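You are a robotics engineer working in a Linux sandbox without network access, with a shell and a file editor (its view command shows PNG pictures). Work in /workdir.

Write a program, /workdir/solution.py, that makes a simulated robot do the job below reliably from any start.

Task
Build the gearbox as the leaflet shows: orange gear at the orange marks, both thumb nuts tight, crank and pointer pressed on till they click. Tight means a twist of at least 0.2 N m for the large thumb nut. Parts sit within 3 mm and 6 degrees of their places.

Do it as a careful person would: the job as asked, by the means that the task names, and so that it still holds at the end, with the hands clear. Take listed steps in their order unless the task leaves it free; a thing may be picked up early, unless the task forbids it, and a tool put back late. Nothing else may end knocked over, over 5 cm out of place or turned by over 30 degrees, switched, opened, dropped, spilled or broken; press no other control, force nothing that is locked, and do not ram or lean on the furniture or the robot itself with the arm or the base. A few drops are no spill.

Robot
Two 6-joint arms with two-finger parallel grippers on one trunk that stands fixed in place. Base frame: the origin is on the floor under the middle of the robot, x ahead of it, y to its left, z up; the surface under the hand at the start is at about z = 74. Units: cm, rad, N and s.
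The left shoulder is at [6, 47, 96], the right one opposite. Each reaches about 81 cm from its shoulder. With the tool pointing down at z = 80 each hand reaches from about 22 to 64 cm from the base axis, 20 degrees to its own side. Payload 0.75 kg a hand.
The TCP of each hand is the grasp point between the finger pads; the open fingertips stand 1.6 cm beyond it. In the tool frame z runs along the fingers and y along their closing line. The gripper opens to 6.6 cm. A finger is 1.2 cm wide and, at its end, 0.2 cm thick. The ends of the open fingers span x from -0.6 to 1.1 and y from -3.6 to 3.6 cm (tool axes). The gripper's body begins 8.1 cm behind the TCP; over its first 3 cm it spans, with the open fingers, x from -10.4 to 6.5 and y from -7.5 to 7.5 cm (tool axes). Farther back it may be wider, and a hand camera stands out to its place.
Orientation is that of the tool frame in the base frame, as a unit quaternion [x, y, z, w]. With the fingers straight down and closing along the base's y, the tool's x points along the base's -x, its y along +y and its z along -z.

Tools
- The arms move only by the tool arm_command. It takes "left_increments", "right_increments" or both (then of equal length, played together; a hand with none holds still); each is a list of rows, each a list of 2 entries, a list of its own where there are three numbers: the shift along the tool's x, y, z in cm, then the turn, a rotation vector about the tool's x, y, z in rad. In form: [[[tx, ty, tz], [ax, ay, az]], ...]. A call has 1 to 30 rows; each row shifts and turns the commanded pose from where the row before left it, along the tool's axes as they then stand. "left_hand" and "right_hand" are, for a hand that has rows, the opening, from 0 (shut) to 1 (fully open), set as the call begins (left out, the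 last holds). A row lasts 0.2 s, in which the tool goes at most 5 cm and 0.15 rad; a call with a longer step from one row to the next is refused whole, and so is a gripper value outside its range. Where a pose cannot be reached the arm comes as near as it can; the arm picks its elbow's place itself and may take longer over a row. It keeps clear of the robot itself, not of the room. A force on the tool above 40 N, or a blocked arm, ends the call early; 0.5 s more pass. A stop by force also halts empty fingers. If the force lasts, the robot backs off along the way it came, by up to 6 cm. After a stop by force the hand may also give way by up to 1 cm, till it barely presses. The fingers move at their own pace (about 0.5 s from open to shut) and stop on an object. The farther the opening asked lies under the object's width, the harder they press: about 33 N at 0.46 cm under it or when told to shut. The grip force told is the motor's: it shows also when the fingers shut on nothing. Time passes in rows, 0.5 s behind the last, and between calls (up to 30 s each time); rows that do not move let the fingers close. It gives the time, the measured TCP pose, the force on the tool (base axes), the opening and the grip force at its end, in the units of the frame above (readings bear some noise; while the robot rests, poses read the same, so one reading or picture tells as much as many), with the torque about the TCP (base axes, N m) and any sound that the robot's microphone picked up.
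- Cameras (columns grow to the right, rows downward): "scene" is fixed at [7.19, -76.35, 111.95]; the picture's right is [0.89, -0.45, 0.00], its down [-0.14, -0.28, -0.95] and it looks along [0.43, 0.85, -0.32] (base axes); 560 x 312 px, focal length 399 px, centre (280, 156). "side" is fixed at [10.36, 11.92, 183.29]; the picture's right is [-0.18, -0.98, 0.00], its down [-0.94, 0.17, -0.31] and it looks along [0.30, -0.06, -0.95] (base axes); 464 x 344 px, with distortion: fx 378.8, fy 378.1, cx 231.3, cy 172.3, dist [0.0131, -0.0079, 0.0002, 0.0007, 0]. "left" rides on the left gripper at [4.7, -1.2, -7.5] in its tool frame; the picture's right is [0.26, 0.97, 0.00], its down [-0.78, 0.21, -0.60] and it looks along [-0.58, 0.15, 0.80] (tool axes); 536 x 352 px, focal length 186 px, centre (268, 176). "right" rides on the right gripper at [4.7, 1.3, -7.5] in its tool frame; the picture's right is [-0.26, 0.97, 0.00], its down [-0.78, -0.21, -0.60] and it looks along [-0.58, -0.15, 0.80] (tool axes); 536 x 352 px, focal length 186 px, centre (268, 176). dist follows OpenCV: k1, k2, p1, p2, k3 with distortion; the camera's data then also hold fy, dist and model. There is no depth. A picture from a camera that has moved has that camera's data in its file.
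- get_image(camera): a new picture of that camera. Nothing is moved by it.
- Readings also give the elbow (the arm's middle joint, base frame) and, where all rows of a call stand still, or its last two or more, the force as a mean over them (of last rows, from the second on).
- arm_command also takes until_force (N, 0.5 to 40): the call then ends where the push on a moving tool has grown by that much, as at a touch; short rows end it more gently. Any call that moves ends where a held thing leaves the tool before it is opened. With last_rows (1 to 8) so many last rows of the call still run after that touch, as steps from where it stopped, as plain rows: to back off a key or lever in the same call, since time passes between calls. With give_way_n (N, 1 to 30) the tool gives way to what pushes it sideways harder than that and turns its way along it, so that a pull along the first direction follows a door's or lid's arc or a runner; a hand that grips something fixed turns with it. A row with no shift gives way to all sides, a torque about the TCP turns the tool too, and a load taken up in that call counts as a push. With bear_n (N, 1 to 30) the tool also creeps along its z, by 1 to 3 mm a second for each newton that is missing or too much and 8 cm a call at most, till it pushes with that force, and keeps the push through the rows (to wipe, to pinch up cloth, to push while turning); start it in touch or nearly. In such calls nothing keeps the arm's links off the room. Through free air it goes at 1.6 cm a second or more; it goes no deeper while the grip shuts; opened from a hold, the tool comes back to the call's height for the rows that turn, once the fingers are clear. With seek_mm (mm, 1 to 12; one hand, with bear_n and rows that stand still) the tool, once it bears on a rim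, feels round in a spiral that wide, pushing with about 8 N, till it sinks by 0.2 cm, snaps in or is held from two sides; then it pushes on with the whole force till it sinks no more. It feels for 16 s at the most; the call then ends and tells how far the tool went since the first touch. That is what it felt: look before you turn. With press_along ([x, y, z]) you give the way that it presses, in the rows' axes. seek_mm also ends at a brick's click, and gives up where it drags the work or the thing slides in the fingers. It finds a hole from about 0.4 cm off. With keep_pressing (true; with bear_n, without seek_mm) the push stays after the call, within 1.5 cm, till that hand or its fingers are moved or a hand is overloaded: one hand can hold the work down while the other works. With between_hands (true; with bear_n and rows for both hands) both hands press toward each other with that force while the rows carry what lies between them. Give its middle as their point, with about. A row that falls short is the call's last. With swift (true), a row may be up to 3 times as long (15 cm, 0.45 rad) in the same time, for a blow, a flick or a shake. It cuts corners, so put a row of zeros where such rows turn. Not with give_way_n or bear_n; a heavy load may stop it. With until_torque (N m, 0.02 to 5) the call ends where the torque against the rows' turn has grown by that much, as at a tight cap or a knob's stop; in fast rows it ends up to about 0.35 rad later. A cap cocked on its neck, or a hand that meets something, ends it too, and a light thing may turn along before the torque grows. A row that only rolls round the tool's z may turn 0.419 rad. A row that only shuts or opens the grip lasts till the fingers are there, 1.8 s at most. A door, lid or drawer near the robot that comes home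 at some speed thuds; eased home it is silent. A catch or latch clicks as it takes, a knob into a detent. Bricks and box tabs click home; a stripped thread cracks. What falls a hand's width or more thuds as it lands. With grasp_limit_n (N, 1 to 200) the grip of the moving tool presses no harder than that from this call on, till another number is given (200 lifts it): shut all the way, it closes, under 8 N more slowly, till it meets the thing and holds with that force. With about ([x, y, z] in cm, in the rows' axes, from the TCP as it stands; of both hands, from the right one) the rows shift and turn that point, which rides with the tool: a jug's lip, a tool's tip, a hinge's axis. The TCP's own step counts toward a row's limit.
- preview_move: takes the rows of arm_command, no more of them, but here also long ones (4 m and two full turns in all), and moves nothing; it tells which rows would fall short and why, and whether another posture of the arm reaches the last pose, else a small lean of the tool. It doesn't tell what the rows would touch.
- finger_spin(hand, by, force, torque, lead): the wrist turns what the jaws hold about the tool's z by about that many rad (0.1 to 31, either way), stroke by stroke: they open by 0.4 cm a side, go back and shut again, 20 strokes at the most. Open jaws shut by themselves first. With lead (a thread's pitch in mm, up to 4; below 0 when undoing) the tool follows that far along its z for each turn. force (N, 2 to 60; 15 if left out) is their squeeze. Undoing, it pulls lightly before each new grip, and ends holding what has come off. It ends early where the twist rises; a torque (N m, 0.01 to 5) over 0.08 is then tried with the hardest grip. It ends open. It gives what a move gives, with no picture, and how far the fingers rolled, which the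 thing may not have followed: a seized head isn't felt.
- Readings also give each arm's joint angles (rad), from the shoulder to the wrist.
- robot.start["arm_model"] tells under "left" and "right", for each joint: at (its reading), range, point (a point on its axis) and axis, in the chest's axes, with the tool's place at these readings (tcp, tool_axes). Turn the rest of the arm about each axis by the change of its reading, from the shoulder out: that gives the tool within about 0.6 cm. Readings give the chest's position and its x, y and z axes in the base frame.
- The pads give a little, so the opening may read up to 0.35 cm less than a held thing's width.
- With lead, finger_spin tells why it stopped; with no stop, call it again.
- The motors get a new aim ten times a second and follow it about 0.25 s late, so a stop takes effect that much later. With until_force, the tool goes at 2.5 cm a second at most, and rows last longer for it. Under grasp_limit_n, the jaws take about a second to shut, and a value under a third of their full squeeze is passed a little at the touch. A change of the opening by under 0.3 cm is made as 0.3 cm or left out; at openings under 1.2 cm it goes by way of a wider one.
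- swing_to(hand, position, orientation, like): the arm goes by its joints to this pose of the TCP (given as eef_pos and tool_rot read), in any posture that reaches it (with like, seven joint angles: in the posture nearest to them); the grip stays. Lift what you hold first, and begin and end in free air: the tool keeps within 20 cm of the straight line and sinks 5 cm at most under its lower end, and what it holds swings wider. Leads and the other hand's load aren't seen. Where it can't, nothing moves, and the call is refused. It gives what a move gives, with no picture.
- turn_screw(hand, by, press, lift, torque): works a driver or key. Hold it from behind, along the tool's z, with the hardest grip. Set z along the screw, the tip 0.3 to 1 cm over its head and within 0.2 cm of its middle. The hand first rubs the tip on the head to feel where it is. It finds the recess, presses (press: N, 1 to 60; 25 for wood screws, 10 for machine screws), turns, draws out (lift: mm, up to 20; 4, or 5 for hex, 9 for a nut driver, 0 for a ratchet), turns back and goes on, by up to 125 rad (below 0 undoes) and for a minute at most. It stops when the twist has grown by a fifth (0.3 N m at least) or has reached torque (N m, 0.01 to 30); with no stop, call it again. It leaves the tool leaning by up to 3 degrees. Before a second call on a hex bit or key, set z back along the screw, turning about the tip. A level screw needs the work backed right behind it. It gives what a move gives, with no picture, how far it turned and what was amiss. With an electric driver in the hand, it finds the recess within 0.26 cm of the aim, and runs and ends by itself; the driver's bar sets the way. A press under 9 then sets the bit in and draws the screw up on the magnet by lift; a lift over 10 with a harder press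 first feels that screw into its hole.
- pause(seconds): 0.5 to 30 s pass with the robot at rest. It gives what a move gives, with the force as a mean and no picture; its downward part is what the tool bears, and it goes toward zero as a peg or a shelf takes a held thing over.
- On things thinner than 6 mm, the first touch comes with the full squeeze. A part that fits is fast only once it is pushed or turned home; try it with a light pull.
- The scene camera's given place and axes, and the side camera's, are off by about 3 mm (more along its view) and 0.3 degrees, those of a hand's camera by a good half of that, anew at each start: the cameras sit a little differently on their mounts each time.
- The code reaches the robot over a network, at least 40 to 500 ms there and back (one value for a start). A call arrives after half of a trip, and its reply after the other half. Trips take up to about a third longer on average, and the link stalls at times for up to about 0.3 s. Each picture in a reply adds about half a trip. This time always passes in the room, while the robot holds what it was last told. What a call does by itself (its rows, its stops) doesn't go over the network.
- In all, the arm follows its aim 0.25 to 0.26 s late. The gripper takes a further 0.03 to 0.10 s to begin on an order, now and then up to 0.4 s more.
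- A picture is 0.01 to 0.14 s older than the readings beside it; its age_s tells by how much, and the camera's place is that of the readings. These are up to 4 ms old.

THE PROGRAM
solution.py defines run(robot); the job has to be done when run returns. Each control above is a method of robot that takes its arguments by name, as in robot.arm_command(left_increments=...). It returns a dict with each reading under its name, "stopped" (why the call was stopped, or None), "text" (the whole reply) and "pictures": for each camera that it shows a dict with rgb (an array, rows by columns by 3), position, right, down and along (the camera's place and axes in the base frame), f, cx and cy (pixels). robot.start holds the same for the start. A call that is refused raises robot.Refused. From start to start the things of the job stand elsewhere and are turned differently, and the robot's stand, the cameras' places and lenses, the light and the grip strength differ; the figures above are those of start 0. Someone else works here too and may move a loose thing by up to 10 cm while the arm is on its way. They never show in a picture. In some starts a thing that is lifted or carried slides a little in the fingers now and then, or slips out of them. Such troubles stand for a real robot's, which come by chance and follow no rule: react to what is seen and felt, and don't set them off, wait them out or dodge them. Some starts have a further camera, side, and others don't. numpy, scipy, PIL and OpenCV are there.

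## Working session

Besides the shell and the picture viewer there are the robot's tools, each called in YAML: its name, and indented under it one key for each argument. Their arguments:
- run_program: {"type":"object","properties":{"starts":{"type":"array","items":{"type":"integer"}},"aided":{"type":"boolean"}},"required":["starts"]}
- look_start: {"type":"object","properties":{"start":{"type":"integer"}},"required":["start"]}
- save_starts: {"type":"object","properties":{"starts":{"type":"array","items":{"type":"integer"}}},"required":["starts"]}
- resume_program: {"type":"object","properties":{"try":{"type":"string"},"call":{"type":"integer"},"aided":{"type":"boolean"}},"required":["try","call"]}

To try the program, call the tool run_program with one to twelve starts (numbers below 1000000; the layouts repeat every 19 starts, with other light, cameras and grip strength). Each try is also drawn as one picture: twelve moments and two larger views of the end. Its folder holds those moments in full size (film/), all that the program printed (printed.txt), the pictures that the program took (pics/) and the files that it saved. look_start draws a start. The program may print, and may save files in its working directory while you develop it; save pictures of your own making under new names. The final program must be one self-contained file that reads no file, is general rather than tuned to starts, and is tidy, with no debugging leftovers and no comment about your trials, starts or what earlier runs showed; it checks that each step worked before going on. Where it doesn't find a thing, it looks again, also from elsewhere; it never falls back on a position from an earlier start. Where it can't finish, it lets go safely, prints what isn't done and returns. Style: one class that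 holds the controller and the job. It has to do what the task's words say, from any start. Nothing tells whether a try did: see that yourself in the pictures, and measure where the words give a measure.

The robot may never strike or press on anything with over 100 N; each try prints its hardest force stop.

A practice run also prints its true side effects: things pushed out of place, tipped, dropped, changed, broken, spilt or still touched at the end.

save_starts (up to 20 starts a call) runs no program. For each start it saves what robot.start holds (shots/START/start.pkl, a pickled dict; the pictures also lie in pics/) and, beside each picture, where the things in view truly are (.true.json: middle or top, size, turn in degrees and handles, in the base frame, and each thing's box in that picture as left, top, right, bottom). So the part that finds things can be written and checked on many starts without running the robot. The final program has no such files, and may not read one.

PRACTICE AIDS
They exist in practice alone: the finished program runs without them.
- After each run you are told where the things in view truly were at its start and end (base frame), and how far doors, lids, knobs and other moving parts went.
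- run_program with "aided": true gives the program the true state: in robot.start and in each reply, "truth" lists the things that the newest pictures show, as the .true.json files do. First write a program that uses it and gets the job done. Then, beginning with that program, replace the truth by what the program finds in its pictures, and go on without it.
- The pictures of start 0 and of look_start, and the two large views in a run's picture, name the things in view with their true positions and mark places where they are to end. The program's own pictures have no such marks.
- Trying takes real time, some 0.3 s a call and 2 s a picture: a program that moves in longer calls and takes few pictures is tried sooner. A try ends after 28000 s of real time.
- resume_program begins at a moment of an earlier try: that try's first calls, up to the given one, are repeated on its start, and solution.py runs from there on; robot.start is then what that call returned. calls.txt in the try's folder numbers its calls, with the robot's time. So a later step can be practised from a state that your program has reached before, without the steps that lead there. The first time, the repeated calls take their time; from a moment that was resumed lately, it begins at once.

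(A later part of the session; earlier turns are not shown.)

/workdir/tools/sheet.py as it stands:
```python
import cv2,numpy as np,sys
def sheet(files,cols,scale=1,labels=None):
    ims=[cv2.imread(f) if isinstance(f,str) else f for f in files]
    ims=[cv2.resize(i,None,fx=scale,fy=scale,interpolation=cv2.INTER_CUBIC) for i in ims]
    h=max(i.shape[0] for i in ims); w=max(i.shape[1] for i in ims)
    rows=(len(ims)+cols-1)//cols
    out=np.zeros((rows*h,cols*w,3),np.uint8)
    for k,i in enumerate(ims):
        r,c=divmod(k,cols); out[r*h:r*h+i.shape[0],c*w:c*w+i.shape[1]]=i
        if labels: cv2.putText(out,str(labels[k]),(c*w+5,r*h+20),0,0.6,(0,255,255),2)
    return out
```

```bash
cd /workdir; cat src/f_plan.py src/g_hand.py
```

```text
    # ------------------------------------------------------------ planning

    def obstacles(self, without=None):
        found = [apply(self.pose_of(part), part.shape.cloud) for part in self.parts
                 if part.pose is not None and part is not without and not any(part is hand.held for hand in self.hands)]
        if self.leaflet is not None:
            sheet = np.mgrid[-LEAFLET[0] / 2 - 1:LEAFLET[0] / 2 + 1.1:2, 0:LEAFLET[1] + 1.5:2, 1:2].reshape(3, -1).T
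            found.append(apply(self.leaflet, sheet))
        return np.vstack(found)

    def posture_cost(self, hand, poses):
        """How awkward tool poses, and those just above them, are for an arm; infinite out of reach."""
        cost = 3 * np.arccos(np.clip(-poses[..., 2, 2], -1, 1)) ** 2
        for lift in (0, 2.5):
            q, distance = joints_for(hand.shoulder - lift * UP, poses)
            _, lean, _, roll, pitch, twist = np.moveaxis(q, -1, 0)
            fine = (24 < distance) & (distance < STRETCH) & (.32 < pitch) & (pitch < 2.05) & (np.abs(roll) < 2.5)
            fine &= (np.abs(twist) < 2.85) & (lean < 1.15)
            cost = cost + np.where(fine, .06 * np.maximum(distance - 56, 0) ** 2 + .06 * twist ** 2 + .15 * roll ** 2
                                   + 3 * np.maximum(.65 - pitch, 0) ** 2, np.inf)
        x, y, z = np.moveaxis(poses[..., :3, :3] @ HAND_CORNERS.T + poses[..., :3, 3:], -2, 0)
        clear = (z > TABLE + .5) & (np.hypot(x, np.maximum(np.abs(y) - TRUNK[0], 0)) > TRUNK[1])
        return np.where(clear.all(-1), cost, np.inf)

    def shun_cost(self, poses):
        """What it costs that tool poses are like those of grips that came to nothing."""
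        return sum(1.2 * np.exp(4 * ((poses[..., :3, :3] * rot).sum((-2, -1)) - 3)) for rot in self.shunned)

    def contact_cost(self, pose, opening, points, graze):
        """How near the hand comes to the table and to the points; infinite if it touches, or its fingertips more than graze them."""
        points = apply(inverse(pose), points[np.linalg.norm(points - pose[:3, 3], axis=1) < 24])
        fingers = finger(-1, opening) + finger(1, opening)
        cost = 0.
        for part in fingers + HAND_BODY:
            fine = part is fingers[0] or part is fingers[3]
            gap = apply(pose, part.points)[:, 2].min() - TABLE + .3 * fine
            if len(points):
                gap = min(gap, depth_in(part, points).min())
            gap = gap * 4 + .3 if fine else gap
            if gap < .5 - 4 * graze * fine:
                return np.inf
            cost += max(0, 2 - gap) ** 2
        return cost

    def best_pose(self, costs, poses, opening, points, graze=0.):
        """The whole cost and the number of the best of the tool poses, whose postures cost so much."""
        best = np.inf, None
        for number in np.argsort(costs):
            if costs[number] >= best[0]:
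                break
            cost = costs[number] + self.contact_cost(poses[number], opening, points, graze)
            if cost < best[0]:
                best = cost, number
        return best

    def alike(self, part, pose):
        """The poses in which a part lies just as in this one."""
        count = part.shape.symmetry or 24
        return np.array([spun(pose, 2 * np.pi * k / count) for k in range(count)])

    def lying(self, part):
        """A loose part's pose, raised as far as it is thought to reach into the table."""
        pose = self.pose_of(part)
        return shifted(pose, UP * max(0, TABLE - apply(pose, part.shape.points)[:, 2].min()))

    def resting(self, kind, rot, spot, level=TABLE):
        return frame(np.r_[spot[:2] - (rot @ kind.centre)[:2], level - (kind.points @ rot[2]).min()], rot)

    def free_places(self, part, rots):
        """Poses with these orientations in which the part would rest on the bare table, clear of all else."""
        others, found = self.obstacles(part)[:, :2], []
        along, across, gap = (2, 3, 1.5) if part is self.bridge else (5, 6, 2.5)
        for spot in np.mgrid[22:64:along, -40:50:across].reshape(2, -1).T:
            if self.on_table(self.wood, ring(2, spot, 8)).min() < .3:
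                continue
            near = others[np.linalg.norm(others - spot, axis=1) < part.shape.radius + 3]
            for rot in rots:
                pose = self.resting(part.shape, rot, spot)
                own = apply(pose, part.shape.cloud[::5])[:, :2]
                if self.on_table(self.wood, own).min() > .3 and np.linalg.norm(own[:, None] - near, axis=2).min(initial=9) > gap:
                    found.append(pose)
        return found

    def stopovers(self, part):
        """Places where the part could be set down to be gripped anew, each as the poses that lie alike."""
        headings = ROUND[:18] if part is self.bridge else ROUND[::3]
        rots = [about_z(heading) @ rest for rest in part.shape.stable
                for heading in headings[:1 if rest[2, 2] > .99 and not part.shape.symmetry else None]]
        return [self.alike(part, pose) for pose in self.free_places(part, rots)]

    def plan(self, part, targets):
        """The first grip on the cheapest way to one of the targets, straight or by way of the table."""
        options = [(hand, grip) for hand in self.hands for grip in part.shape.grips]
        places = [self.alike(part, self.lying(part)), np.array(targets)]
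        points = self.obstacles(part)
        postures, exact, cost = {}, {}, np.zeros((len(options), 0))
        for more in (False, True):
            places += self.stopovers(part) if more else []
            for place in range(cost.shape[1], len(places)):
                for hand in self.hands:
                    mine = [k for k, option in enumerate(options) if option[0] is hand]
                    tools = places[place][None] @ np.array([options[k][1].frame for k in mine])[:, None]
                    costs = self.posture_cost(hand, tools) + self.shun_cost(tools) * (place == 0)
                    postures.update({(k, place): row for k, row in zip(mine, costs)})
                cost = np.c_[cost, [postures[k, place].min() + options[k][1].cost / 2 for k in range(len(options))]]
            while True:
                total, way = cheapest_way(cost)
                unsure = [edge for edge in way if edge not in exact]
                if not unsure:
                    break
                for k, place in unsure:
                    grip = options[k][1]
                    value, exact[k, place] = self.best_pose(postures[k, place], places[place] @ grip.frame, grip.width + .9, points)
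                    cost[k, place] = value + grip.cost / 2
            if total < REGRIP + .5:
                break
        if not way:
            return None
        (k, _), (_, place) = way[:2]
        hand, grip = options[k]
        return Record(cost=total, hand=hand, grip=grip, take=places[0][exact[k, 0]] @ grip.frame, final=place == 1, targets=places[place])

    def plan_tumble(self, part):
        """The easiest of the grips that turn a part over."""
        points, plans = self.obstacles(part), []
        for hand in self.hands:
            for grip in part.shape.tumbles:
                take = self.lying(part) @ grip.frame
                cost = self.best_pose(self.posture_cost(hand, take[None]), [take], grip.width + .9, points)[0] + grip.cost
                if np.isfinite(cost) and abs(take[2, 1]) < .3:
                    plans.append(Record(cost=cost, hand=hand, grip=grip, take=take, final=False))
        return min(plans, key=lambda plan: plan.cost, default=None)

    def plan_fetch(self, part):
        """The easiest grip across a part's hub from any side, even askew, which is good enough to move it elsewhere."""
        pose, hub, points = self.lying(part), part.shape.grips[0], self.obstacles(part)
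        level = apply(hub.frame, FINGERTIP)[2]
        place = apply(pose, [0, 0, np.clip(part.shape.centre[2], level - .1, level + .3)])
        rots = np.array([about_z(heading) @ turn([slope, 0, 0]) @ leaning(0, tilt)
                         for heading in ROUND for slope in (0, -.17, .17, -.33, .33) for tilt in np.radians(np.arange(-50, 51, 5))])
        takes = np.array([frame(place - rot @ FINGERTIP, rot) for rot in rots if abs(rot[:, 1] @ pose[:3, 2]) < .35])
        best = Record(cost=np.inf)
        for hand in self.hands:
            costs = self.posture_cost(hand, takes) + self.shun_cost(takes) + 15 * (takes[:, :3, 1] @ pose[:3, 2]) ** 2
            for number in np.argsort(costs):
                if costs[number] >= best.cost:
                    break
                x, y, z = (apply(inverse(takes[number]) @ pose, part.shape.cloud) - FINGERTIP).T
                width = max(hub.width, 2 * np.abs(y[(np.abs(x) < .9 - .3 * z) & (z < .2)]).max(initial=0))
                cost = costs[number] + width - hub.width + self.contact_cost(takes[number], width + .9, points, .1)
                if cost < best.cost and width < WIDEST - 1:
                    grip = Record(frame=inverse(pose) @ takes[number], width=width, least=hub.width, tilt=0.)
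                    best = Record(cost=cost, hand=hand, grip=grip, take=takes[number], final=False)
        return best if np.isfinite(best.cost) else None

    def obstacles_later(self, part):
        """What will stand in the way of taking a part when the gearbox is all but built."""
        built = [apply(self.pose_of(self.base) @ step.seat, step.parts[0].shape.cloud) for step in self.steps()[:-2]]
        return np.vstack([self.obstacles(part)] + built)

    def handy(self, part, pose, points, most):
        """Whether a part that lies at a pose among these points can be taken in a fitting grip, for less than a cost."""
        takes = np.vstack([self.alike(part, pose) @ grip.frame for grip in part.shape.grips])
        opening = max(grip.width for grip in part.shape.grips) + .9
        return any(self.best_pose(self.posture_cost(hand, takes), takes, opening, points)[0] < most for hand in self.hands)

    def plan_put(self, hand, targets):
        """The cost of the best of the targets for the held part, as it is held, and that target."""
        tools = targets @ inverse(hand.held.pose)
        cost, number = self.best_pose(self.posture_cost(hand, tools), tools, hand.opening + .9, self.obstacles(), graze=.3)
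        return cost, None if number is None else targets[number]

    def around(self, seat, holds, without=None):
        """For each hand and grip, the tool poses all round a seat's axis, going clockwise, and what each costs."""
        points = self.obstacles(without)
        for hand in self.hands:
            for grip in holds:
                poses = np.array([spun(seat, -angle) @ grip.frame for angle in ROUND])
                costs = self.posture_cost(hand, poses)
                for k in np.flatnonzero(np.isfinite(costs)):
                    costs[k] += self.contact_cost(shifted(poses[k], .4 * UP), grip.width + 1., points, .3)
                yield hand, grip, poses, costs

    def plan_strokes(self, nut, seat):
        """The hand, the grip and the first angle of the longest easy turn about a seat, and the length of that turn."""
        best = -np.inf, None
        for hand, grip, _, costs in self.around(self.pose_of(self.base) @ seat, nut.shape.grips, nut):
            for first in range(len(ROUND)):
                run = np.roll(costs, -first)[:21]
                values = 4 * np.log(ROUND[2:21]) - np.maximum.accumulate(run)[2:]
                if values.max() > best[0]:
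                    best = values.max(), Record(hand=hand, grip=grip, first=ROUND[first], sweep=ROUND[2 + values.argmax()])
        if best[1] is None:
            raise Unfinished(f'no hand can turn the {nut.name}')
        return best[1]

    def plan_press(self, pose, top):
        """The hand and the tool's orientation that can best press on a part at this pose, so high over its underside."""
        best = np.inf, None
        for hand, grip, poses, costs in self.around(pose, grips([(0, 0, top)], .6, tilts=np.r_[TILTS, .07, .2])):
            costs = costs + 4 * grip.tilt + .2 * np.abs(joints_for(hand.shoulder, poses)[0] - hand.joints).sum(1)
            if costs.min() < best[0]:
                best = costs.min(), Record(hand=hand, like=poses[costs.argmin(), :3, :3])
        if best[1] is None:
            raise Unfinished('no hand can press the part home')
        return best[1]

    # ------------------------------------------------------------ handling

    def dropped(self, hand):
        part, hand.held = hand.held, None
        self.lose(part)
        raise Setback(f'the {part.name} slipped out of the fingers')

    def may_slide(self, hand, amount=1.):
        """Allows for the held part having slid and swivelled between the fingertips."""
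        self.loosen(hand.held, amount * np.array([.06, .02, .06, .008, .035, .015]), FINGERTIP - .5 * UP)

    def may_have_moved(self, amount=1.):
        """Allows for the base having been pushed along the table."""
        self.loosen(self.base, amount * np.array([.1, .1, 0, 0, 0, .01]))

    def check_hold(self, hand, amount=1.):
        """Looks at the held part, and finds it anew if it has slid or swivelled far between the fingertips."""
        part = hand.held
        if hand.opening < .4:
            self.dropped(hand)
        self.may_slide(hand, amount)
        view = self.look(hand)
        if unseen(part, .6):
            down = -self.pose_of(hand)[2, :3] * [1, 0, 1]
            self.refit(view, part, [shifted(turned(part.pose, [0, angle, 0], FINGERTIP - .5 * UP), slide * down)
                                    for slide in (0, .3, -.3) for angle in np.r_[0, np.arange(-.8, .81, .16 / part.shape.radius ** .5)]])
            self.may_slide(hand, 2.)
            self.correct(view, [part], 10)

    def arrived(self, hand, goal, point, tolerance):
        """Whether a point that rides on the tool is within a tolerance (x, y, z) of where goal() has it."""
        return np.linalg.norm((apply(goal(), point) - apply(self.pose_of(hand), point)) / tolerance) < 1

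    def steer(self, hand, goal, point, tolerance, tries=4, looks=True):
        for _ in range(tries):
            self.move(hand, goal(), 4., free=True)
            if looks:
                self.check_hold(hand, .3) if hand.held else self.look(hand)
            if self.arrived(hand, goal, point, tolerance):
                return

    def grasp_pose(self, part, plan):
        like = plan.take[:3, :3] if part.shape.symmetry == 0 else None
        poses = [tool_for(pose, inverse(plan.grip.frame), like) for pose in self.alike(part, self.pose_of(part))[:2]]
        return max(poses[:max(1, part.shape.symmetry)], key=lambda pose: np.trace(pose[:3, :3].T @ plan.take[:3, :3]))

    def expect(self, hand, part):
        self.look(hand)
        self.confirm(part)

    def confirm(self, part):
        """Gives up a part that the last picture didn't show where it was, and those of its kind that went with it."""
        if unseen(part) and not (part.shape.colour == 'dark' and part.parent is self.base):
            for other in self.parts:
                if other.shape is part.shape and other.seat is None and unseen(other):
                    self.lose(other)
            raise Setback(f'the {part.name} is not where it was')

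    def shut_on(self, hand, part, grip):
        self.set_jaws(hand, 0)
        if not grip.least - .6 < hand.opening < grip.width + .3:
            self.set_jaws(hand, min(WIDEST, max(grip.width, hand.opening) + 1.1))
            self.rise(hand, 3.)
            self.lose(part)
            raise Setback(f'the fingers missed the {part.name}')

    def grasp(self, part, plan):
        hand, width = plan.hand, plan.grip.width
        above = lambda height: lambda: shifted(self.grasp_pose(part, plan), height * UP)
        self.takes.append(plan.take[:3, :3])
        self.travel(hand, above(5)(), min(WIDEST, width + (2. if part.shape.teeth else 1.1)))
        self.loosen(part, [.2, .2, .05, .02, .02, .02])
        self.expect(hand, part)
        self.steer(hand, above(2 if part.shape.teeth else 1.3), FINGERTIP, [.25, .25, .5])
        self.steer(hand, above(0), FINGERTIP, [.13, .13, .09], looks=False)
        self.expect(hand, part)
        if not self.arrived(hand, above(0), FINGERTIP, [.17, .17, .12]):
            self.steer(hand, above(0), FINGERTIP, [.13, .13, .09], looks=False)
        if not self.arrived(hand, above(0), FINGERTIP, [.6, .6, .45]):
            raise Setback(f'the fingers did not get to the {part.name}')
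        self.shut_on(hand, part, plan.grip)
        self.vacate(part)
        hand.held, part.seat = part, None
        self.attach(part, hand, [.04, .12, .04, .015, .02, .02])
        part.pose = turned(part.pose, np.cross([0, 1, 0], part.pose[:3, 2]) * part.pose[1, 2], FINGERTIP)

    def take(self, part, plan):
        self.grasp(part, plan)
        hand, start = plan.hand, self.pose_of(plan.hand)
        self.rise(hand, 2.5, 3.)
        if self.pose_of(hand)[2, 3] < start[2, 3] + 1.2:
            self.move(hand, start)
            self.let_go(Record(hand=hand, part=part, parent=None), [.1, .1, .1, .04, .04, .04])
            self.may_have_moved(2.)
            raise Setback(f'the {part.name} is stuck')
        self.check_hold(hand)

    def aim_at(self, hand, targets, parent=None):
        """Chooses among the targets, which ride with a parent, and returns how the held part is to be put there."""
        target = self.plan_put(hand, targets)[1]
        if target is None:
            return None
        return Record(hand=hand, part=hand.held, parent=parent, like=(target @ inverse(hand.held.pose))[:3, :3],
                      seat=target if parent is None else inverse(self.pose_of(parent)) @ target)

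    def seat_of(self, put):
        return put.seat if put.parent is None else self.pose_of(put.parent) @ put.seat

    def carrying_pose(self, put, height, aside=np.zeros(3)):
        target = shifted(self.seat_of(put), height * UP + aside)
        return tool_for(target, put.part.pose, put.like if put.part.shape.symmetry == 0 else None)

    def height(self, put):
        return (self.pose_of(put.part) - self.seat_of(put))[2, 3]

    def carry(self, put, height, aside=np.zeros(3)):
        for _ in range(2):
            self.travel(put.hand, self.carrying_pose(put, height, aside))
            self.may_have_moved()
            self.check_hold(put.hand)
            if put.parent is None or not self.base_moved(put.hand):
                return
        self.travel(put.hand, self.carrying_pose(put, height, aside))

    def hover(self, put, height, tolerance=.08, tries=4, aside=lambda: np.zeros(3)):
        goal = lambda: self.carrying_pose(put, height, aside())
        self.steer(put.hand, goal, put.part.pose[:3, 3], [tolerance, tolerance, .2], tries)

    def work(self, put, aim, twist, wiggle, force=2., turns=2):
        """Twists the hand and what it holds to and fro and leads them round a small circle, under a push."""
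        hand, count = put.hand, 8 * turns
        start = shifted(aim, UP * ((self.pose_of(hand) - aim)[2, 3] - .04))
        middle, poses = apply(start, hand.held.pose[:3, 3] if hand.held else FINGERTIP), []
        for row in range(1, count + 2):
            phase, size = min(row, count) * np.pi / 4, wiggle * min(1, row / 4, max(0, count - row) / 3)
            poses.append(shifted(turned(start, twist * math.sin(phase) * UP, middle), size * np.array([math.cos(phase), math.sin(phase), 0])))
        path = joints_for(hand.shoulder, np.array(poses), STRETCH + .6)[0]
        hand.push = -force * UP
        return self.follow(hand, path, push=hand.push)

    def lower(self, put, height, stride=.3, twist=0., wiggle=0., tries=3, aside=np.zeros(3)):
        """Lowers the held part to a height over its seat, working it loose where it sticks. False if it stays stuck."""
        aim, level, stalls = self.carrying_pose(put, 0, aside), self.height(put), []
        while True:
            level = max(height, level - stride)
            self.move(put.hand, shifted(aim, level * UP), max(1.5, 2 * stride))
            lag = self.height(put) - level
            if lag > .2 or lag > .1 and put.hand.force[2] > 4:
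                if len(stalls) == tries or len(stalls) > 1 and stalls[-2] < min(.45, self.height(put) + .08):
                    return False
                stalls.append(self.height(put))
                self.work(put, aim, twist, wiggle * len(stalls))
                level = self.height(put)
            elif level == height:
                return True

    def press(self, put, height, most, wiggle=0., force=4.):
        """Pushes the held part straight down to a height over its seat or to a click, as hard as it takes up to the most."""
        hand, rot, stuck, drift = put.hand, self.pose_of(put.hand)[:3, :3], 0, np.zeros(3)
        for _ in range(24):
            before = self.height(put)
            level = max(height - .08, before - .3)
            aim = frame(self.seat_of(put)[:3, 3] + level * UP + drift - rot @ put.part.pose[:3, 3], rot)
            if not self.move(hand, aim, 2., push=-force * UP):
                return
            if wiggle and before - self.height(put) < .1 and not self.work(put, aim, 0, wiggle, force, 1):
                return
            sunk = before - self.height(put)
            if not hand.held:
                self.loosen(put.part, [.04, .04, .02, .01, .01, .01])
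                self.may_have_moved(.2)
                self.look(hand)
                if unseen(put.part, .3):
                    return
            if self.height(put) > .35:
                drift = np.clip(drift + (self.seat_of(put) - self.pose_of(put.part))[:3, 3] * [.5, .5, 0], -.35, .35)
            stuck = stuck + 1 if sunk < .05 and force >= most else 0
            if self.height(put) < height + .17 * (sunk < .05 and force > 18) or stuck > 1 or self.clicked:
                return
            force = np.clip(force + (3.5 if sunk < .05 else np.clip((before - sunk - level) / self.give(hand), -8, 3.5)), 3, most)

    def touching(self, plan, place, height=0.):
        """The tool pose with the lowest corners of the fingertips at a height over a place."""
        corner = FINGERTIP + [np.clip(-3.5 * plan.like[2, 0], -TIP_HALF, TIP_HALF), 0, 0]
        return frame(place + height * UP - plan.like @ corner, plan.like)

    def reach_over(self, put, plan, place, opening):
        """Brings the fingertips over a place on a part."""
        put.hand = plan.hand
        goal, now = self.touching(plan, place, 1.), self.pose_of(plan.hand)
        if plan.hand.synced and np.linalg.norm(goal[:3, 3] - now[:3, 3]) < 3 and np.abs(goal - now)[:3, :3].max() < .3:
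            self.move(plan.hand, goal, opening=opening)
        else:
            self.travel(plan.hand, goal, opening)
        self.expect(plan.hand, put.part)

    def touch(self, plan, place):
        """Sets the fingertips on a place, and returns the tool's pose for that."""
        self.steer(plan.hand, lambda: self.touching(plan, place(), .3), FINGERTIP, [.11, .11, .3], 3)
        aim = self.touching(plan, place())
        self.move(plan.hand, aim, 2., push=-2 * UP)
        return aim

    def tamp(self, plan, place, forces, wiggle=0.):
        """Presses with the fingertips on a place, with one force after the other until something clicks."""
        hand, aim = plan.hand, self.touch(plan, place)
        for force in forces:
            if not self.lean(hand, -force * UP) or not self.work(plan, aim, 0, wiggle, force, 1) or self.clicked:
                break
        self.lean(hand, NO_PUSH)
        self.rise(hand, .5)
        self.may_have_moved(.5)

    def let_go(self, put, sigmas, about=None):
        hand = put.hand
        self.attach(put.part, put.parent, np.zeros(6))
        self.loosen(put.part, sigmas, about)
        hand.held = None
        if hand.push[2] < -4:
            self.lean(hand, -3 * UP, 3)
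        self.set_jaws(hand, min(WIDEST, hand.opening + 1.))

    def set_down(self, hand, targets=None):
        """Sets the held part down on the bare table, at one of the targets if that can be done."""
        put = None if targets is None else self.aim_at(hand, shifted_all(targets, .1))
        if put is None:
            put = self.aim_at(hand, shifted_all(np.vstack(self.stopovers(hand.held)), .1))
        if put is None:
            raise Unfinished(f'there is no place to set the {hand.held.name} down')
        self.carry(put, 2.)
        self.hover(put, .6, .3, 2)
        self.lower(put, -.5, .25, tries=0)
        self.let_go(put, [.1, .1, .1, .04, .04, .04])
        self.rise(hand, 4.)

    def rearrange(self, part):
        """Moves a part that no fitting grip can get at to the open table; one that lies the wrong way up is left to topple."""
        tumble = self.plan_tumble(part) if tilt_of(self.pose_of(part)) > 1 else None
        plan, rot = tumble or self.plan_fetch(part), self.pose_of(part)[:3, :3]
        if plan is None:
            raise Unfinished(f'the {part.name} cannot be taken as it lies')
        self.take(part, plan)
        if tumble:
            rot = leaning(0, .88 if plan.grip.tilt <= 0 else -.7) @ part.pose[:3, :3]
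        places = self.free_places(part, [about_z(heading) @ rot for heading in ROUND[::3]])
        easy = [pose for pose in places if 27 < np.linalg.norm(pose[:2, 3] - plan.hand.shoulder[:2]) < 46 and abs(pose[1, 3]) > 20]
        later = self.obstacles_later(part)
        self.set_down(plan.hand, [pose for pose in easy if tumble or self.handy(part, pose, later, 2.5)] or easy or places)
        self.lose(part)
```

```bash
cd /workdir; cat src/h_job.py
```

```text
    # ------------------------------------------------------------ the job

    def offset(self, put):
        """How far a part is from its seat on the base: sideways, in height and in tilt."""
        pose = inverse(self.seat_of(put)) @ self.pose_of(put.part)
        return np.linalg.norm(pose[:2, 3]), pose[2, 3], tilt_of(pose)

    def sits(self, put, slack):
        """Whether a part is down on its seat, within a slack in cm; in doubt it is looked at from another side as well."""
        def near():
            aside, height, tilt = self.offset(put)
            return aside < slack + .05 and height < slack and tilt < min(.1, .03 + slack / 4)
        if not near() and self.height(put) < 1.1 and not put.part.shape.colour == 'dark':
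            self.look_again(put.hand, put.part)
            self.confirm(put.part)
        return near()

    def enter(self, put, mouth, depth, tries=3, aside=lambda: np.zeros(3), **options):
        """Brings the held part from above into the mouth of a hole or onto a pin, at a height over its seat."""
        for _ in range(tries):
            self.hover(put, mouth + .35, aside=aside)
            entered = self.lower(put, mouth - depth, aside=aside(), **options)
            self.may_have_moved(.5)
            self.check_hold(put.hand)
            if entered and self.height(put) < mouth - depth / 2:
                return True
            self.rise(put.hand, mouth + .4 - self.height(put), 2.)
        return False

    def twist_home(self, put):
        """Twists a bearing down its pocket, as long as it sinks."""
        aim, idle = self.carrying_pose(put, 0), 0
        self.move(put.hand, shifted(aim, .38 * UP), 1.5)
        for _ in range(7):
            before = self.height(put)
            self.work(put, aim, .24, .1 * (before > .42) * (1 + idle))
            idle = idle + 1 if before - self.height(put) < .025 else 0
            if self.height(put) < .04 or idle > (self.height(put) > .15):
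                break
        self.may_have_moved(.5)
        self.check_hold(put.hand)
        return self.height(put) < .22

    def fit_lower_bearing(self, put):
        self.carry(put, 2.2)
        for _ in range(3):
            self.hover(put, .85)
            if self.twist_home(put):
                break
            self.rise(put.hand, .8, 2.)
        self.let_go(put, [.05, .05, .08, .04, .04, 0])
        self.rise(put.hand, 1.5)

    def fit_gear(self, put):
        gear, across = put.part, self.pose_of(self.base)[:3, 1]
        aside = 2.2 * across * np.sign(across @ (put.hand.shoulder - self.seat_of(put)[:3, 3]))
        self.carry(put, 3., aside)
        self.hover(put, 2.1, .25, 2, lambda: aside)
        for _ in range(2):
            if self.enter(put, 1.47, .45, wiggle=.09) and self.lower(put, .05, twist=.2, tries=5):
                break
        self.may_have_moved(.5)
        self.check_hold(put.hand)
        if self.height(put) > .9:
            raise Setback(f'the {gear.name} did not go into its bearing')
        self.let_go(put, [.04, .04, .1, .03, .03, .1], np.array([put.seat[0, 3], 0, DECK]))
        self.rise(put.hand, 2.5)

    def fit_sleeve(self, put):
        mouth = STUD_TOP - DECK
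        self.carry(put, mouth + 2)
        if not self.enter(put, mouth, .7, wiggle=.09):
            raise Setback('the sleeve did not go over its stud')
        self.lower(put, .6, 1.8, wiggle=.1)
        self.lower(put, .1, wiggle=.1)
        self.may_have_moved(2.)
        if self.offset(put)[0] > .7 or self.height(put) > 2.5:
            raise Setback('the sleeve did not go down its stud')
        self.let_go(put, np.zeros(6))
        self.assume(put.part, put.seat, [.03, .03, .1, .003, .003, 0], self.base)
        self.rise(put.hand, 4.)

    def fit_bridge(self, put):
        mouth = STUD_TOP - put.seat[2, 3]
        self.carry(put, mouth + 2.)
        if not self.enter(put, mouth, .7, wiggle=.09, twist=.015):
            raise Setback('the bridge did not go over the studs')
        self.lower(put, .05, .5, wiggle=.1, twist=.015)
        self.may_have_moved()
        for gear in self.gears:
            self.may_lean(gear.seat)
        self.check_hold(put.hand)
        self.let_go(put, [.05, .05, .15, .02, .02, .005])
        self.rise(put.hand, 4.)

    def fit_upper_bearing(self, put):
        self.start_on_shaft(put, 12.)
        self.let_go(put, [.08, .08, .08, .03, .03, 0])
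        self.rise(put.hand, 1.2)

    def may_lean(self, seat):
        """Allows for the gear under a seat having leant in its lower bearing, and returns it."""
        gear = min(self.gears, key=lambda gear: abs(gear.seat[0, 3] - seat[0, 3]))
        self.loosen(gear, [.02, .02, .02, .015, .015, .05], np.array([seat[0, 3], 0, DECK]))
        return gear

    def start_on_shaft(self, put, most):
        """Sets the held part on the tip of the shaft under its seat and pushes it on, no harder than the grip can bear."""
        gear = self.may_lean(put.seat)
        tip = lambda: apply(self.pose_of(gear), [0, 0, gear.shape.points[:, 2].max()]) - self.seat_of(put)[:3, 3]
        self.carry(put, tip()[2] + 1.8)
        for _ in range(3):
            self.hover(put, tip()[2] + .3, aside=lambda: tip() * [1, 1, 0])
            mouth = tip()[2]
            self.move(put.hand, self.carrying_pose(put, mouth - .45, tip() * [1, 1, 0]), 1.5)
            self.press(put, mouth - .45 if mouth > 2 else .3, most, .1)
            self.may_have_moved(.5)
            self.may_lean(put.seat)
            self.check_hold(put.hand)
            if self.height(put) < mouth - .15:
                return
            self.lean(put.hand, NO_PUSH)
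            self.rise(put.hand, .6, 2.)
        raise Setback(f'the {put.part.name} did not go over the shaft of the {gear.name}')

    def drive_bearing(self, put):
        """Pushes a bearing down its shaft and into its pocket, with a fingertip on either side of the shaft."""
        bearing = put.part
        for attempt in range(5):
            if self.sits(put, .12 + .03 * attempt) if attempt else self.height(put) < .1:
                return
            plan = self.plan_press(shifted(self.seat_of(put), self.height(put) * UP), .8)
            hand, across = plan.hand, np.cross(plan.like[:, 1], UP)
            high_side = across * np.clip(-4 * self.pose_of(bearing)[:3, 2] @ across, -.4, .4) * (attempt > 0)
            top = lambda: apply(self.pose_of(bearing), [0, 0, .8]) + high_side
            self.reach_over(put, plan, top(), 1.3)
            self.touch(plan, top)
            self.attach(bearing, hand, np.zeros(6))
            self.press(put, .03, 26., .12 + .04 * attempt, 12. + 3 * attempt)
            self.lean(hand, NO_PUSH)
            self.attach(bearing, self.base, [.08, .08, .15, .04, .04, 0])
            self.may_lean(put.seat)
            self.rise(hand, .5)
            self.move(hand, shifted(self.pose_of(hand), .8 * UP), opening=3.6)
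            self.expect(hand, bearing)

    def seat_bearing(self, put):
        """Presses a bearing down with both fingertips, on one side of its bore and then the other, until it sits level."""
        bearing = put.part
        for attempt in range(4):
            if self.sits(put, .13 + .03 * attempt) or self.offset(put)[0] > .25 and self.height(put) > .45:
                return
            plan = self.plan_press(self.seat_of(put), .8)
            across = np.cross(plan.like[:, 1], UP)
            top = lambda side: apply(self.pose_of(bearing), [0, 0, .8]) + .5 * side * across
            first = 1 if self.pose_of(bearing)[:3, 2] @ across < 0 else -1
            self.reach_over(put, plan, top(first), 1.4)
            for side in (first, -first):
                self.tamp(plan, lambda: top(side), [7. + 4 * attempt], .1 + .04 * attempt)
                self.loosen(bearing, [.03, .03, .1, .04, .04, 0])
            self.move(plan.hand, shifted(self.pose_of(plan.hand), .8 * UP), opening=3.6)
            self.expect(plan.hand, bearing)

    def fit_nut(self, put):
        mouth = STUD_TOP - put.seat[2, 3]
        self.carry(put, mouth + 1.8)
        if not self.enter(put, mouth, .6, wiggle=.08):
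            raise Setback('the thumb nut did not go over its stud')
        self.let_go(put, np.zeros(6))
        self.assume(put.part, shifted(put.seat, .8 * UP), [.08, .08, .25, .004, .004, 0], self.base)
        self.rise(put.hand, 2.5)

    def tighten(self, put):
        """Turns a nut down stroke by stroke until it resists, then on in short steps with the hardest grip."""
        nut, seat = put.part, frame(put.seat[:3, 3])
        plan = self.plan_strokes(nut, seat)
        put.hand = hand = plan.hand
        opening, idle, resisted = plan.grip.width + 1.1, [.07], 0

        def at(angle, height=.15):
            middle = np.r_[nut.pose[:2, 3], seat[2, 3] + height - THREAD * angle]
            return self.pose_of(self.base) @ frame(middle, about_z(-plan.first - angle)) @ plan.grip.frame

        def arc(start, end, step):
            angles = np.linspace(start, end, int(abs(end - start) / step) + 2)[1:]
            return joints_for(hand.shoulder, np.array([at(angle) for angle in angles]), STRETCH + .6)[0]

        for stroke in range(int(70 / plan.sweep)):
            if not stroke or not hand.synced:
                self.travel(hand, at(0, 2.5), opening)
            self.may_have_moved(.5)
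            self.loosen(nut, [.02, .02, .08, 0, 0, 0])
            self.expect(hand, nut)
            if not self.arrived(hand, lambda: at(0), FINGERTIP, [.2, .2, .2]):
                self.steer(hand, lambda: at(0), FINGERTIP, [.2, .2, .2], 3)
            self.shut_on(hand, nut, plan.grip)
            twists = []
            if resisted % 2:
                for angle in np.arange(1, 6) * .08:
                    self.follow(hand, arc(angle - .08, angle, .04), push=-3 * UP)
                    twists.append(hand.twist - np.median(idle))
                    if twists[-1] > .5:
                        break
                resisted += 1
            elif self.follow(hand, arc(0, plan.sweep, .135), push=-1.5 * UP, until_torque=.15):
                angle, resisted = plan.sweep, 0
                idle.append(hand.twist)
                nut.pose = shifted(nut.pose, -UP * min(THREAD * angle, max(0, self.height(put))))
            else:
                resisted += 1
            self.set_jaws(hand, opening)
            if twists and (np.mean(twists[-4:]) > TIGHT + .02 or resisted == 6):
                self.doubts += ['a thumb nut resists, but the fingers slip on it early'] * (resisted == 6)
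                self.rise(hand, 3.)
                self.expect(hand, nut)
                return
            if hand.synced:
                self.follow(hand, arc(angle, 0, .14))
        raise Setback('the thumb nut did not get tight')

    def fit_cap(self, put):
        most = 18. if tilt_of(self.pose_of(put.hand) @ frame(rot=DOWN)) < .6 else 8.
        self.start_on_shaft(put, 8.)
        self.press(put, -.4, most)
        self.may_have_moved(.5)
        self.check_hold(put.hand)
        self.let_go(put, [.05, .05, .08, .03, .03, .1])
        self.rise(put.hand, 2.5)

    def click_home(self, put):
        """Presses the crank or the pointer down with the shut fingers until it clicks."""
        cap = put.part
        for attempt in range(3):
            if self.clicked and self.sits(put, .24 + .03 * attempt):
                return
            plan = self.plan_press(shifted(self.seat_of(put), .4 * UP), 1.6)
            top = lambda: apply(self.pose_of(cap), [0, 0, 1.6])
            self.reach_over(put, plan, top(), 0)
            self.tamp(plan, top, [12.] if self.clicked else np.arange(10., 27 + 4 * attempt, 4), .05 * attempt)
            self.loosen(cap, [.03, .03, .3, .03, .03, .1])
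            self.move(plan.hand, shifted(self.pose_of(plan.hand), 2 * UP))
            self.set_jaws(plan.hand, 3.6)
            self.expect(plan.hand, cap)
        if not self.clicked:
            self.doubts.append(f'the {cap.name} was not heard to click')

    def pick_up(self, parts, seat):
        """Takes one of the parts so that it can be put on a seat, with stops on the table where that needs another grip."""
        for attempt in range(8):
            self.find_lost()
            for shift in (0, 1, -1):
                if all(part.pose is None or part.seat is not None for part in parts):
                    self.survey(shift)
            loose = [part for part in parts if part.pose is not None and part.seat is None]
            if not loose:
                raise Unfinished(f'no {parts[0].name} was found')
            targets = lambda: np.array([self.pose_of(self.base) @ spun(seat, angle) for angle in self.spins(parts[0])])
            loose.sort(key=lambda part: np.linalg.norm((self.pose_of(part) - targets()[0])[:3, 3]))
            plans = ((part, self.plan(part, shifted_all(targets(), .2))) for part in loose)
            part, plan = next((pair for pair in plans if pair[1]), (loose[0], None))
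            if plan is None:
                self.rearrange(part) if attempt % 2 else self.search([(30, 20, .3), (30, 4, .3), (30, -4, .3), (30, -20, .3)])
                continue
            self.take(part, plan)
            put = self.aim_at(plan.hand, shifted_all(targets(), .2), self.base) if plan.final else None
            if put:
                put.seat = shifted(put.seat, -.2 * UP)
                return put
            self.set_down(plan.hand, None if plan.final else plan.targets)
            self.expect(plan.hand, part)
        raise Setback(f'no good grip was found on the {parts[0].name}')

    def spins(self, part):
        return (0, np.pi) if part is self.bridge else np.arange(24) * np.pi / 12

    def stayed_on_seat(self, put):
        """Looks afresh whether a part that was last known over its seat is on that seat's axis, at whatever height."""
        part, place = put.part, self.seat_of(put)[:3, 3]
        last = part.last if part.pose is None else self.pose_of(part)[:3, 3]
        if last is None or np.linalg.norm((last - place)[:2]) > (3 if part.pose is None else 1.2):
            return False
        spins, seen = ROUND if part.shape.symmetry == 1 else [0], 0
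        for side in SIDES:
            part.pose = part.pose if seen else None
            view = self.view_of(put.hand, self.seat_of(put)[:3, 3], 19., *side)
            if not seen:
                self.assume(part, put.seat, [.15, .15, .2, .06, .06, .1], self.base)
                self.refit(view, part, [shifted(spun(put.seat, angle), height * UP) for angle in spins for height in np.arange(0, 3, .25)])
                self.correct(view, [part], 7)
            seen = seen + 1 if (part.support or 0) > .5 else 0
            if seen == 2:
                part.last = None
                return True
        self.lose(part)
        return False

    def free_hands(self):
        for hand in self.hands:
            if hand.held:
                self.set_down(hand)

    def fit(self, step):
        """Puts one of the step's parts on its seat and checks that it sits there, in several attempts if need be."""
        put, self.takes = None, []
        for attempt in range(8):
            self.shunned = list(self.takes)
            try:
                self.free_hands()
                pressable = lambda: step.finish and self.offset(put)[0] < step.catch + .05 * attempt
                if not (put and self.stayed_on_seat(put) and (pressable() or self.sits(put, step.slack))):
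                    put, self.clicked = self.pick_up(step.parts, step.seat), False
                    step.insert(put)
                    self.expect(put.hand, put.part)
                if step.finish and self.offset(put)[0] < .9:
                    step.finish(put)
                if self.sits(put, step.slack):
                    put.part.seat = step.seat
                    return
                print(f'The {put.part.name} does not sit right; trying again.')
            except Setback as setback:
                print(f'Setback: {setback}; trying again.')
        raise Unfinished(f'the {step.parts[0].name} could not be fitted')

    def steps(self):
        """The steps in the leaflet's order. A part that is within its step's catch of the seat's axis is not taken off again."""
        def step(parts, along, height, insert, finish=None, catch=.8, slack=.3):
            return Record(parts=parts, seat=frame([along, 0, height]), insert=insert, finish=finish, catch=catch, slack=slack)
        return ([step(self.bearings, x, 1.65, self.fit_lower_bearing, self.seat_bearing, .2) for x in POCKETS]
                + [step([gear], x, 1., self.fit_gear, slack=.4) for x, gear in zip(POCKETS, self.gears)]
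                + [step(self.sleeves, x, DECK, self.fit_sleeve) for x in STUDS]
                + [step([self.bridge], 0, 7.13, self.fit_bridge)]
                + [step(self.bearings, x, 7.63, self.fit_upper_bearing, self.drive_bearing) for x in POCKETS]
                + [step(self.nuts, x, 8.13, self.fit_nut, self.tighten) for x in STUDS]
                + [step([cap], x, 9.15, self.fit_cap, self.click_home) for cap, x in ((self.pointer, 6.), (self.crank, -6.))])

    def lay_out(self):
        """Moves the small parts that the growing gearbox would bar the way to, while they can still be got at."""
        for part in [self.pointer, self.crank] + self.nuts:
            for _ in range(3):
                try:
                    self.free_hands()
                    self.find_lost()
                    if part.pose is not None and not self.handy(part, self.lying(part), self.obstacles_later(part), 5.):
                        self.rearrange(part)
                except (Setback, Unfinished) as trouble:
                    print(f'Setback: {trouble}.')
                self.shunned = list(self.takes)

    def withdraw(self):
        """Lets go of what the hands still hold, on the table if that can be done, and takes them clear."""
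        for hand in self.hands:
            try:
                if hand.held:
                    self.set_down(hand)
            except (Setback, Unfinished):
                hand.held = None
                self.set_jaws(hand, WIDEST)
        for hand in self.hands:
            self.park(hand)

    def build(self):
        left = self.steps()
        try:
            self.get_ready()
            self.lay_out()
            while left:
                self.fit(left[0])
                left.pop(0)
            print('The gearbox is built.', *(f'In doubt: {doubt}.' for doubt in self.doubts))
        except (Unfinished, self.robot.Refused) as trouble:
            print(f'Stopped: {trouble}. Still to be fitted: {", ".join(step.parts[0].name for step in left)}.')
        self.withdraw()


def run(robot):
    GearboxBuilder(robot).build()
```

```bash
cd /workdir/tools; cat lg.sh lx.sh; cat ov.py; ls ../runs/039_start107 | head -50; head -c 1500 ../runs/039_start107/calls.txt; ls ../runs/039_start107/pics | head -5; ls ../runs/039_start107/pics | wc -l; df -h /workdir | tail -1
```

```text
#!/bin/bash
# lg.sh RUN_START FROM TO : compact log lines
awk -v a=$2 -v b=$3 '{n=substr($1,2)+0; if(n>=a&&n<=b) print}' /workdir/runs/*$1/log.txt | sed -E 's/^\[([0-9]+) [0-9]+s\] +/\1 /; s/ +/ /g; s/\[ /[/g; s/ \]/]/g; s/push 0.0//; s/np.float64//g; s/move /m/; s/ part / P/; s/ err / e/; s/\. / /g; s/\.\]/]/g' | cut -c1-${4:-150}
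#!/bin/bash
# lx.sh RUN FROM TO PATTERN [width]
/workdir/tools/lg.sh $1 $2 $3 400 | grep -E "$4" | sed -E 's/push ([0-9]+\.[0-9])[0-9]+/p\1/; s/push /p/; s/ n=[0-9]+//; s/ in base//; s/\| est \[[^]]*\] //; s/true \(//' | cut -c1-${5:-130}
import sys,cv2,glob,numpy as np
from sheet import sheet
run=glob.glob(f'/workdir/runs/{sys.argv[1]}*')[0]; a=sys.argv[2:]
crop=(236,60,836,460); cols=2; sc=1
while not a[0].isdigit():
    o=a.pop(0)
    if o=='full': crop=None; sc=.6
    elif o=='small': cols=3; sc=.7
    elif o.startswith('c='): crop=tuple(map(int,o[2:].split(',')))
    elif o.startswith('s='): sc=float(o[2:])
    elif o.startswith('n='): cols=int(o[2:])
ims=[cv2.imread(glob.glob(f'{run}/ov/{int(n):04d}*.jpg')[0]) for n in a]
if crop: ims=[i[crop[1]:crop[3],crop[0]:crop[2]] for i in ims]
cv2.imwrite('/workdir/view/a.png',sheet(ims,cols,sc,a))
calls.txt
film
film.png
insp
log.txt
ov
pics
printed.txt
s0.pkl
s1.pkl
s10.pkl
s11.pkl
s12.pkl
s13.pkl
s14.pkl
s2.pkl
s3.pkl
s4.pkl
s5.pkl
s6.pkl
s7.pkl
s8.pkl
s9.pkl
solution.py
survey.pkl
1 0.9 s swing_to
2 5.5 s arm_command
3 5.5 s get_image
4 6.4 s swing_to
5 10.0 s arm_command
6 10.0 s get_image
7 15.1 s arm_command
8 15.1 s get_image
9 18.2 s arm_command
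10 18.2 s get_image
11 20.5 s arm_command
12 20.6 s get_image
13 25.2 s arm_command
14 25.2 s get_image
15 28.7 s arm_command
16 28.7 s get_image
17 33.8 s arm_command
18 38.7 s arm_command
19 38.8 s get_image
20 41.1 s arm_command
21 41.1 s get_image
22 43.0 s arm_command
23 43.1 s get_image
24 46.9 s arm_command
25 47.0 s get_image
26 50.6 s arm_command
27 50.7 s get_image
28 53.9 s arm_command
29 54.0 s get_image
30 57.4 s arm_command
31 57.4 s get_image
32 60.3 s arm_command
33 60.3 s get_image
34 63.1 s arm_command
35 63.2 s get_image
36 66.0 s arm_command
37 66.0 s get_image
38 69.3 s arm_command
39 69.3 s get_image
40 72.8 s arm_command
41 72.8 s get_image
42 76.1 s arm_command
43 76.1 s get_image
44 79.9 s arm_command
45 80.0 s get_image
46 83.4 s arm_command
47 88.8 s arm_command
48 88.8 s get_image
49 92.1 s arm_command
50 92.1 s get_image
51 94.3 s arm_command
52 94.4 s get_image
53 97.0 s arm_command
54 97.1 s get_image
55 99.9 s arm_command
56 100.0 s get_image
57 103.0 s arm_command
58 103.0 s get_image
59 106.3 s arm_command
60 106.3 s get_image
61 110.1 s arm_command
62 110.2 s get_image
63 113.2 s arm_command
64 113.3 s get_image
65 118.2 s arm_command
66 123.2 s arm_command
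67 123.2 s get_image
68 127.9 s arm_command
69 127.9 s get_image
70 133.6 s arm_command
71 133.6 s get_image
72 138.000_left.json
000_left.png
000_right.json
000_right.png
000_scene.json
816
/dev/vda        252G   11G   72G  13% /
```

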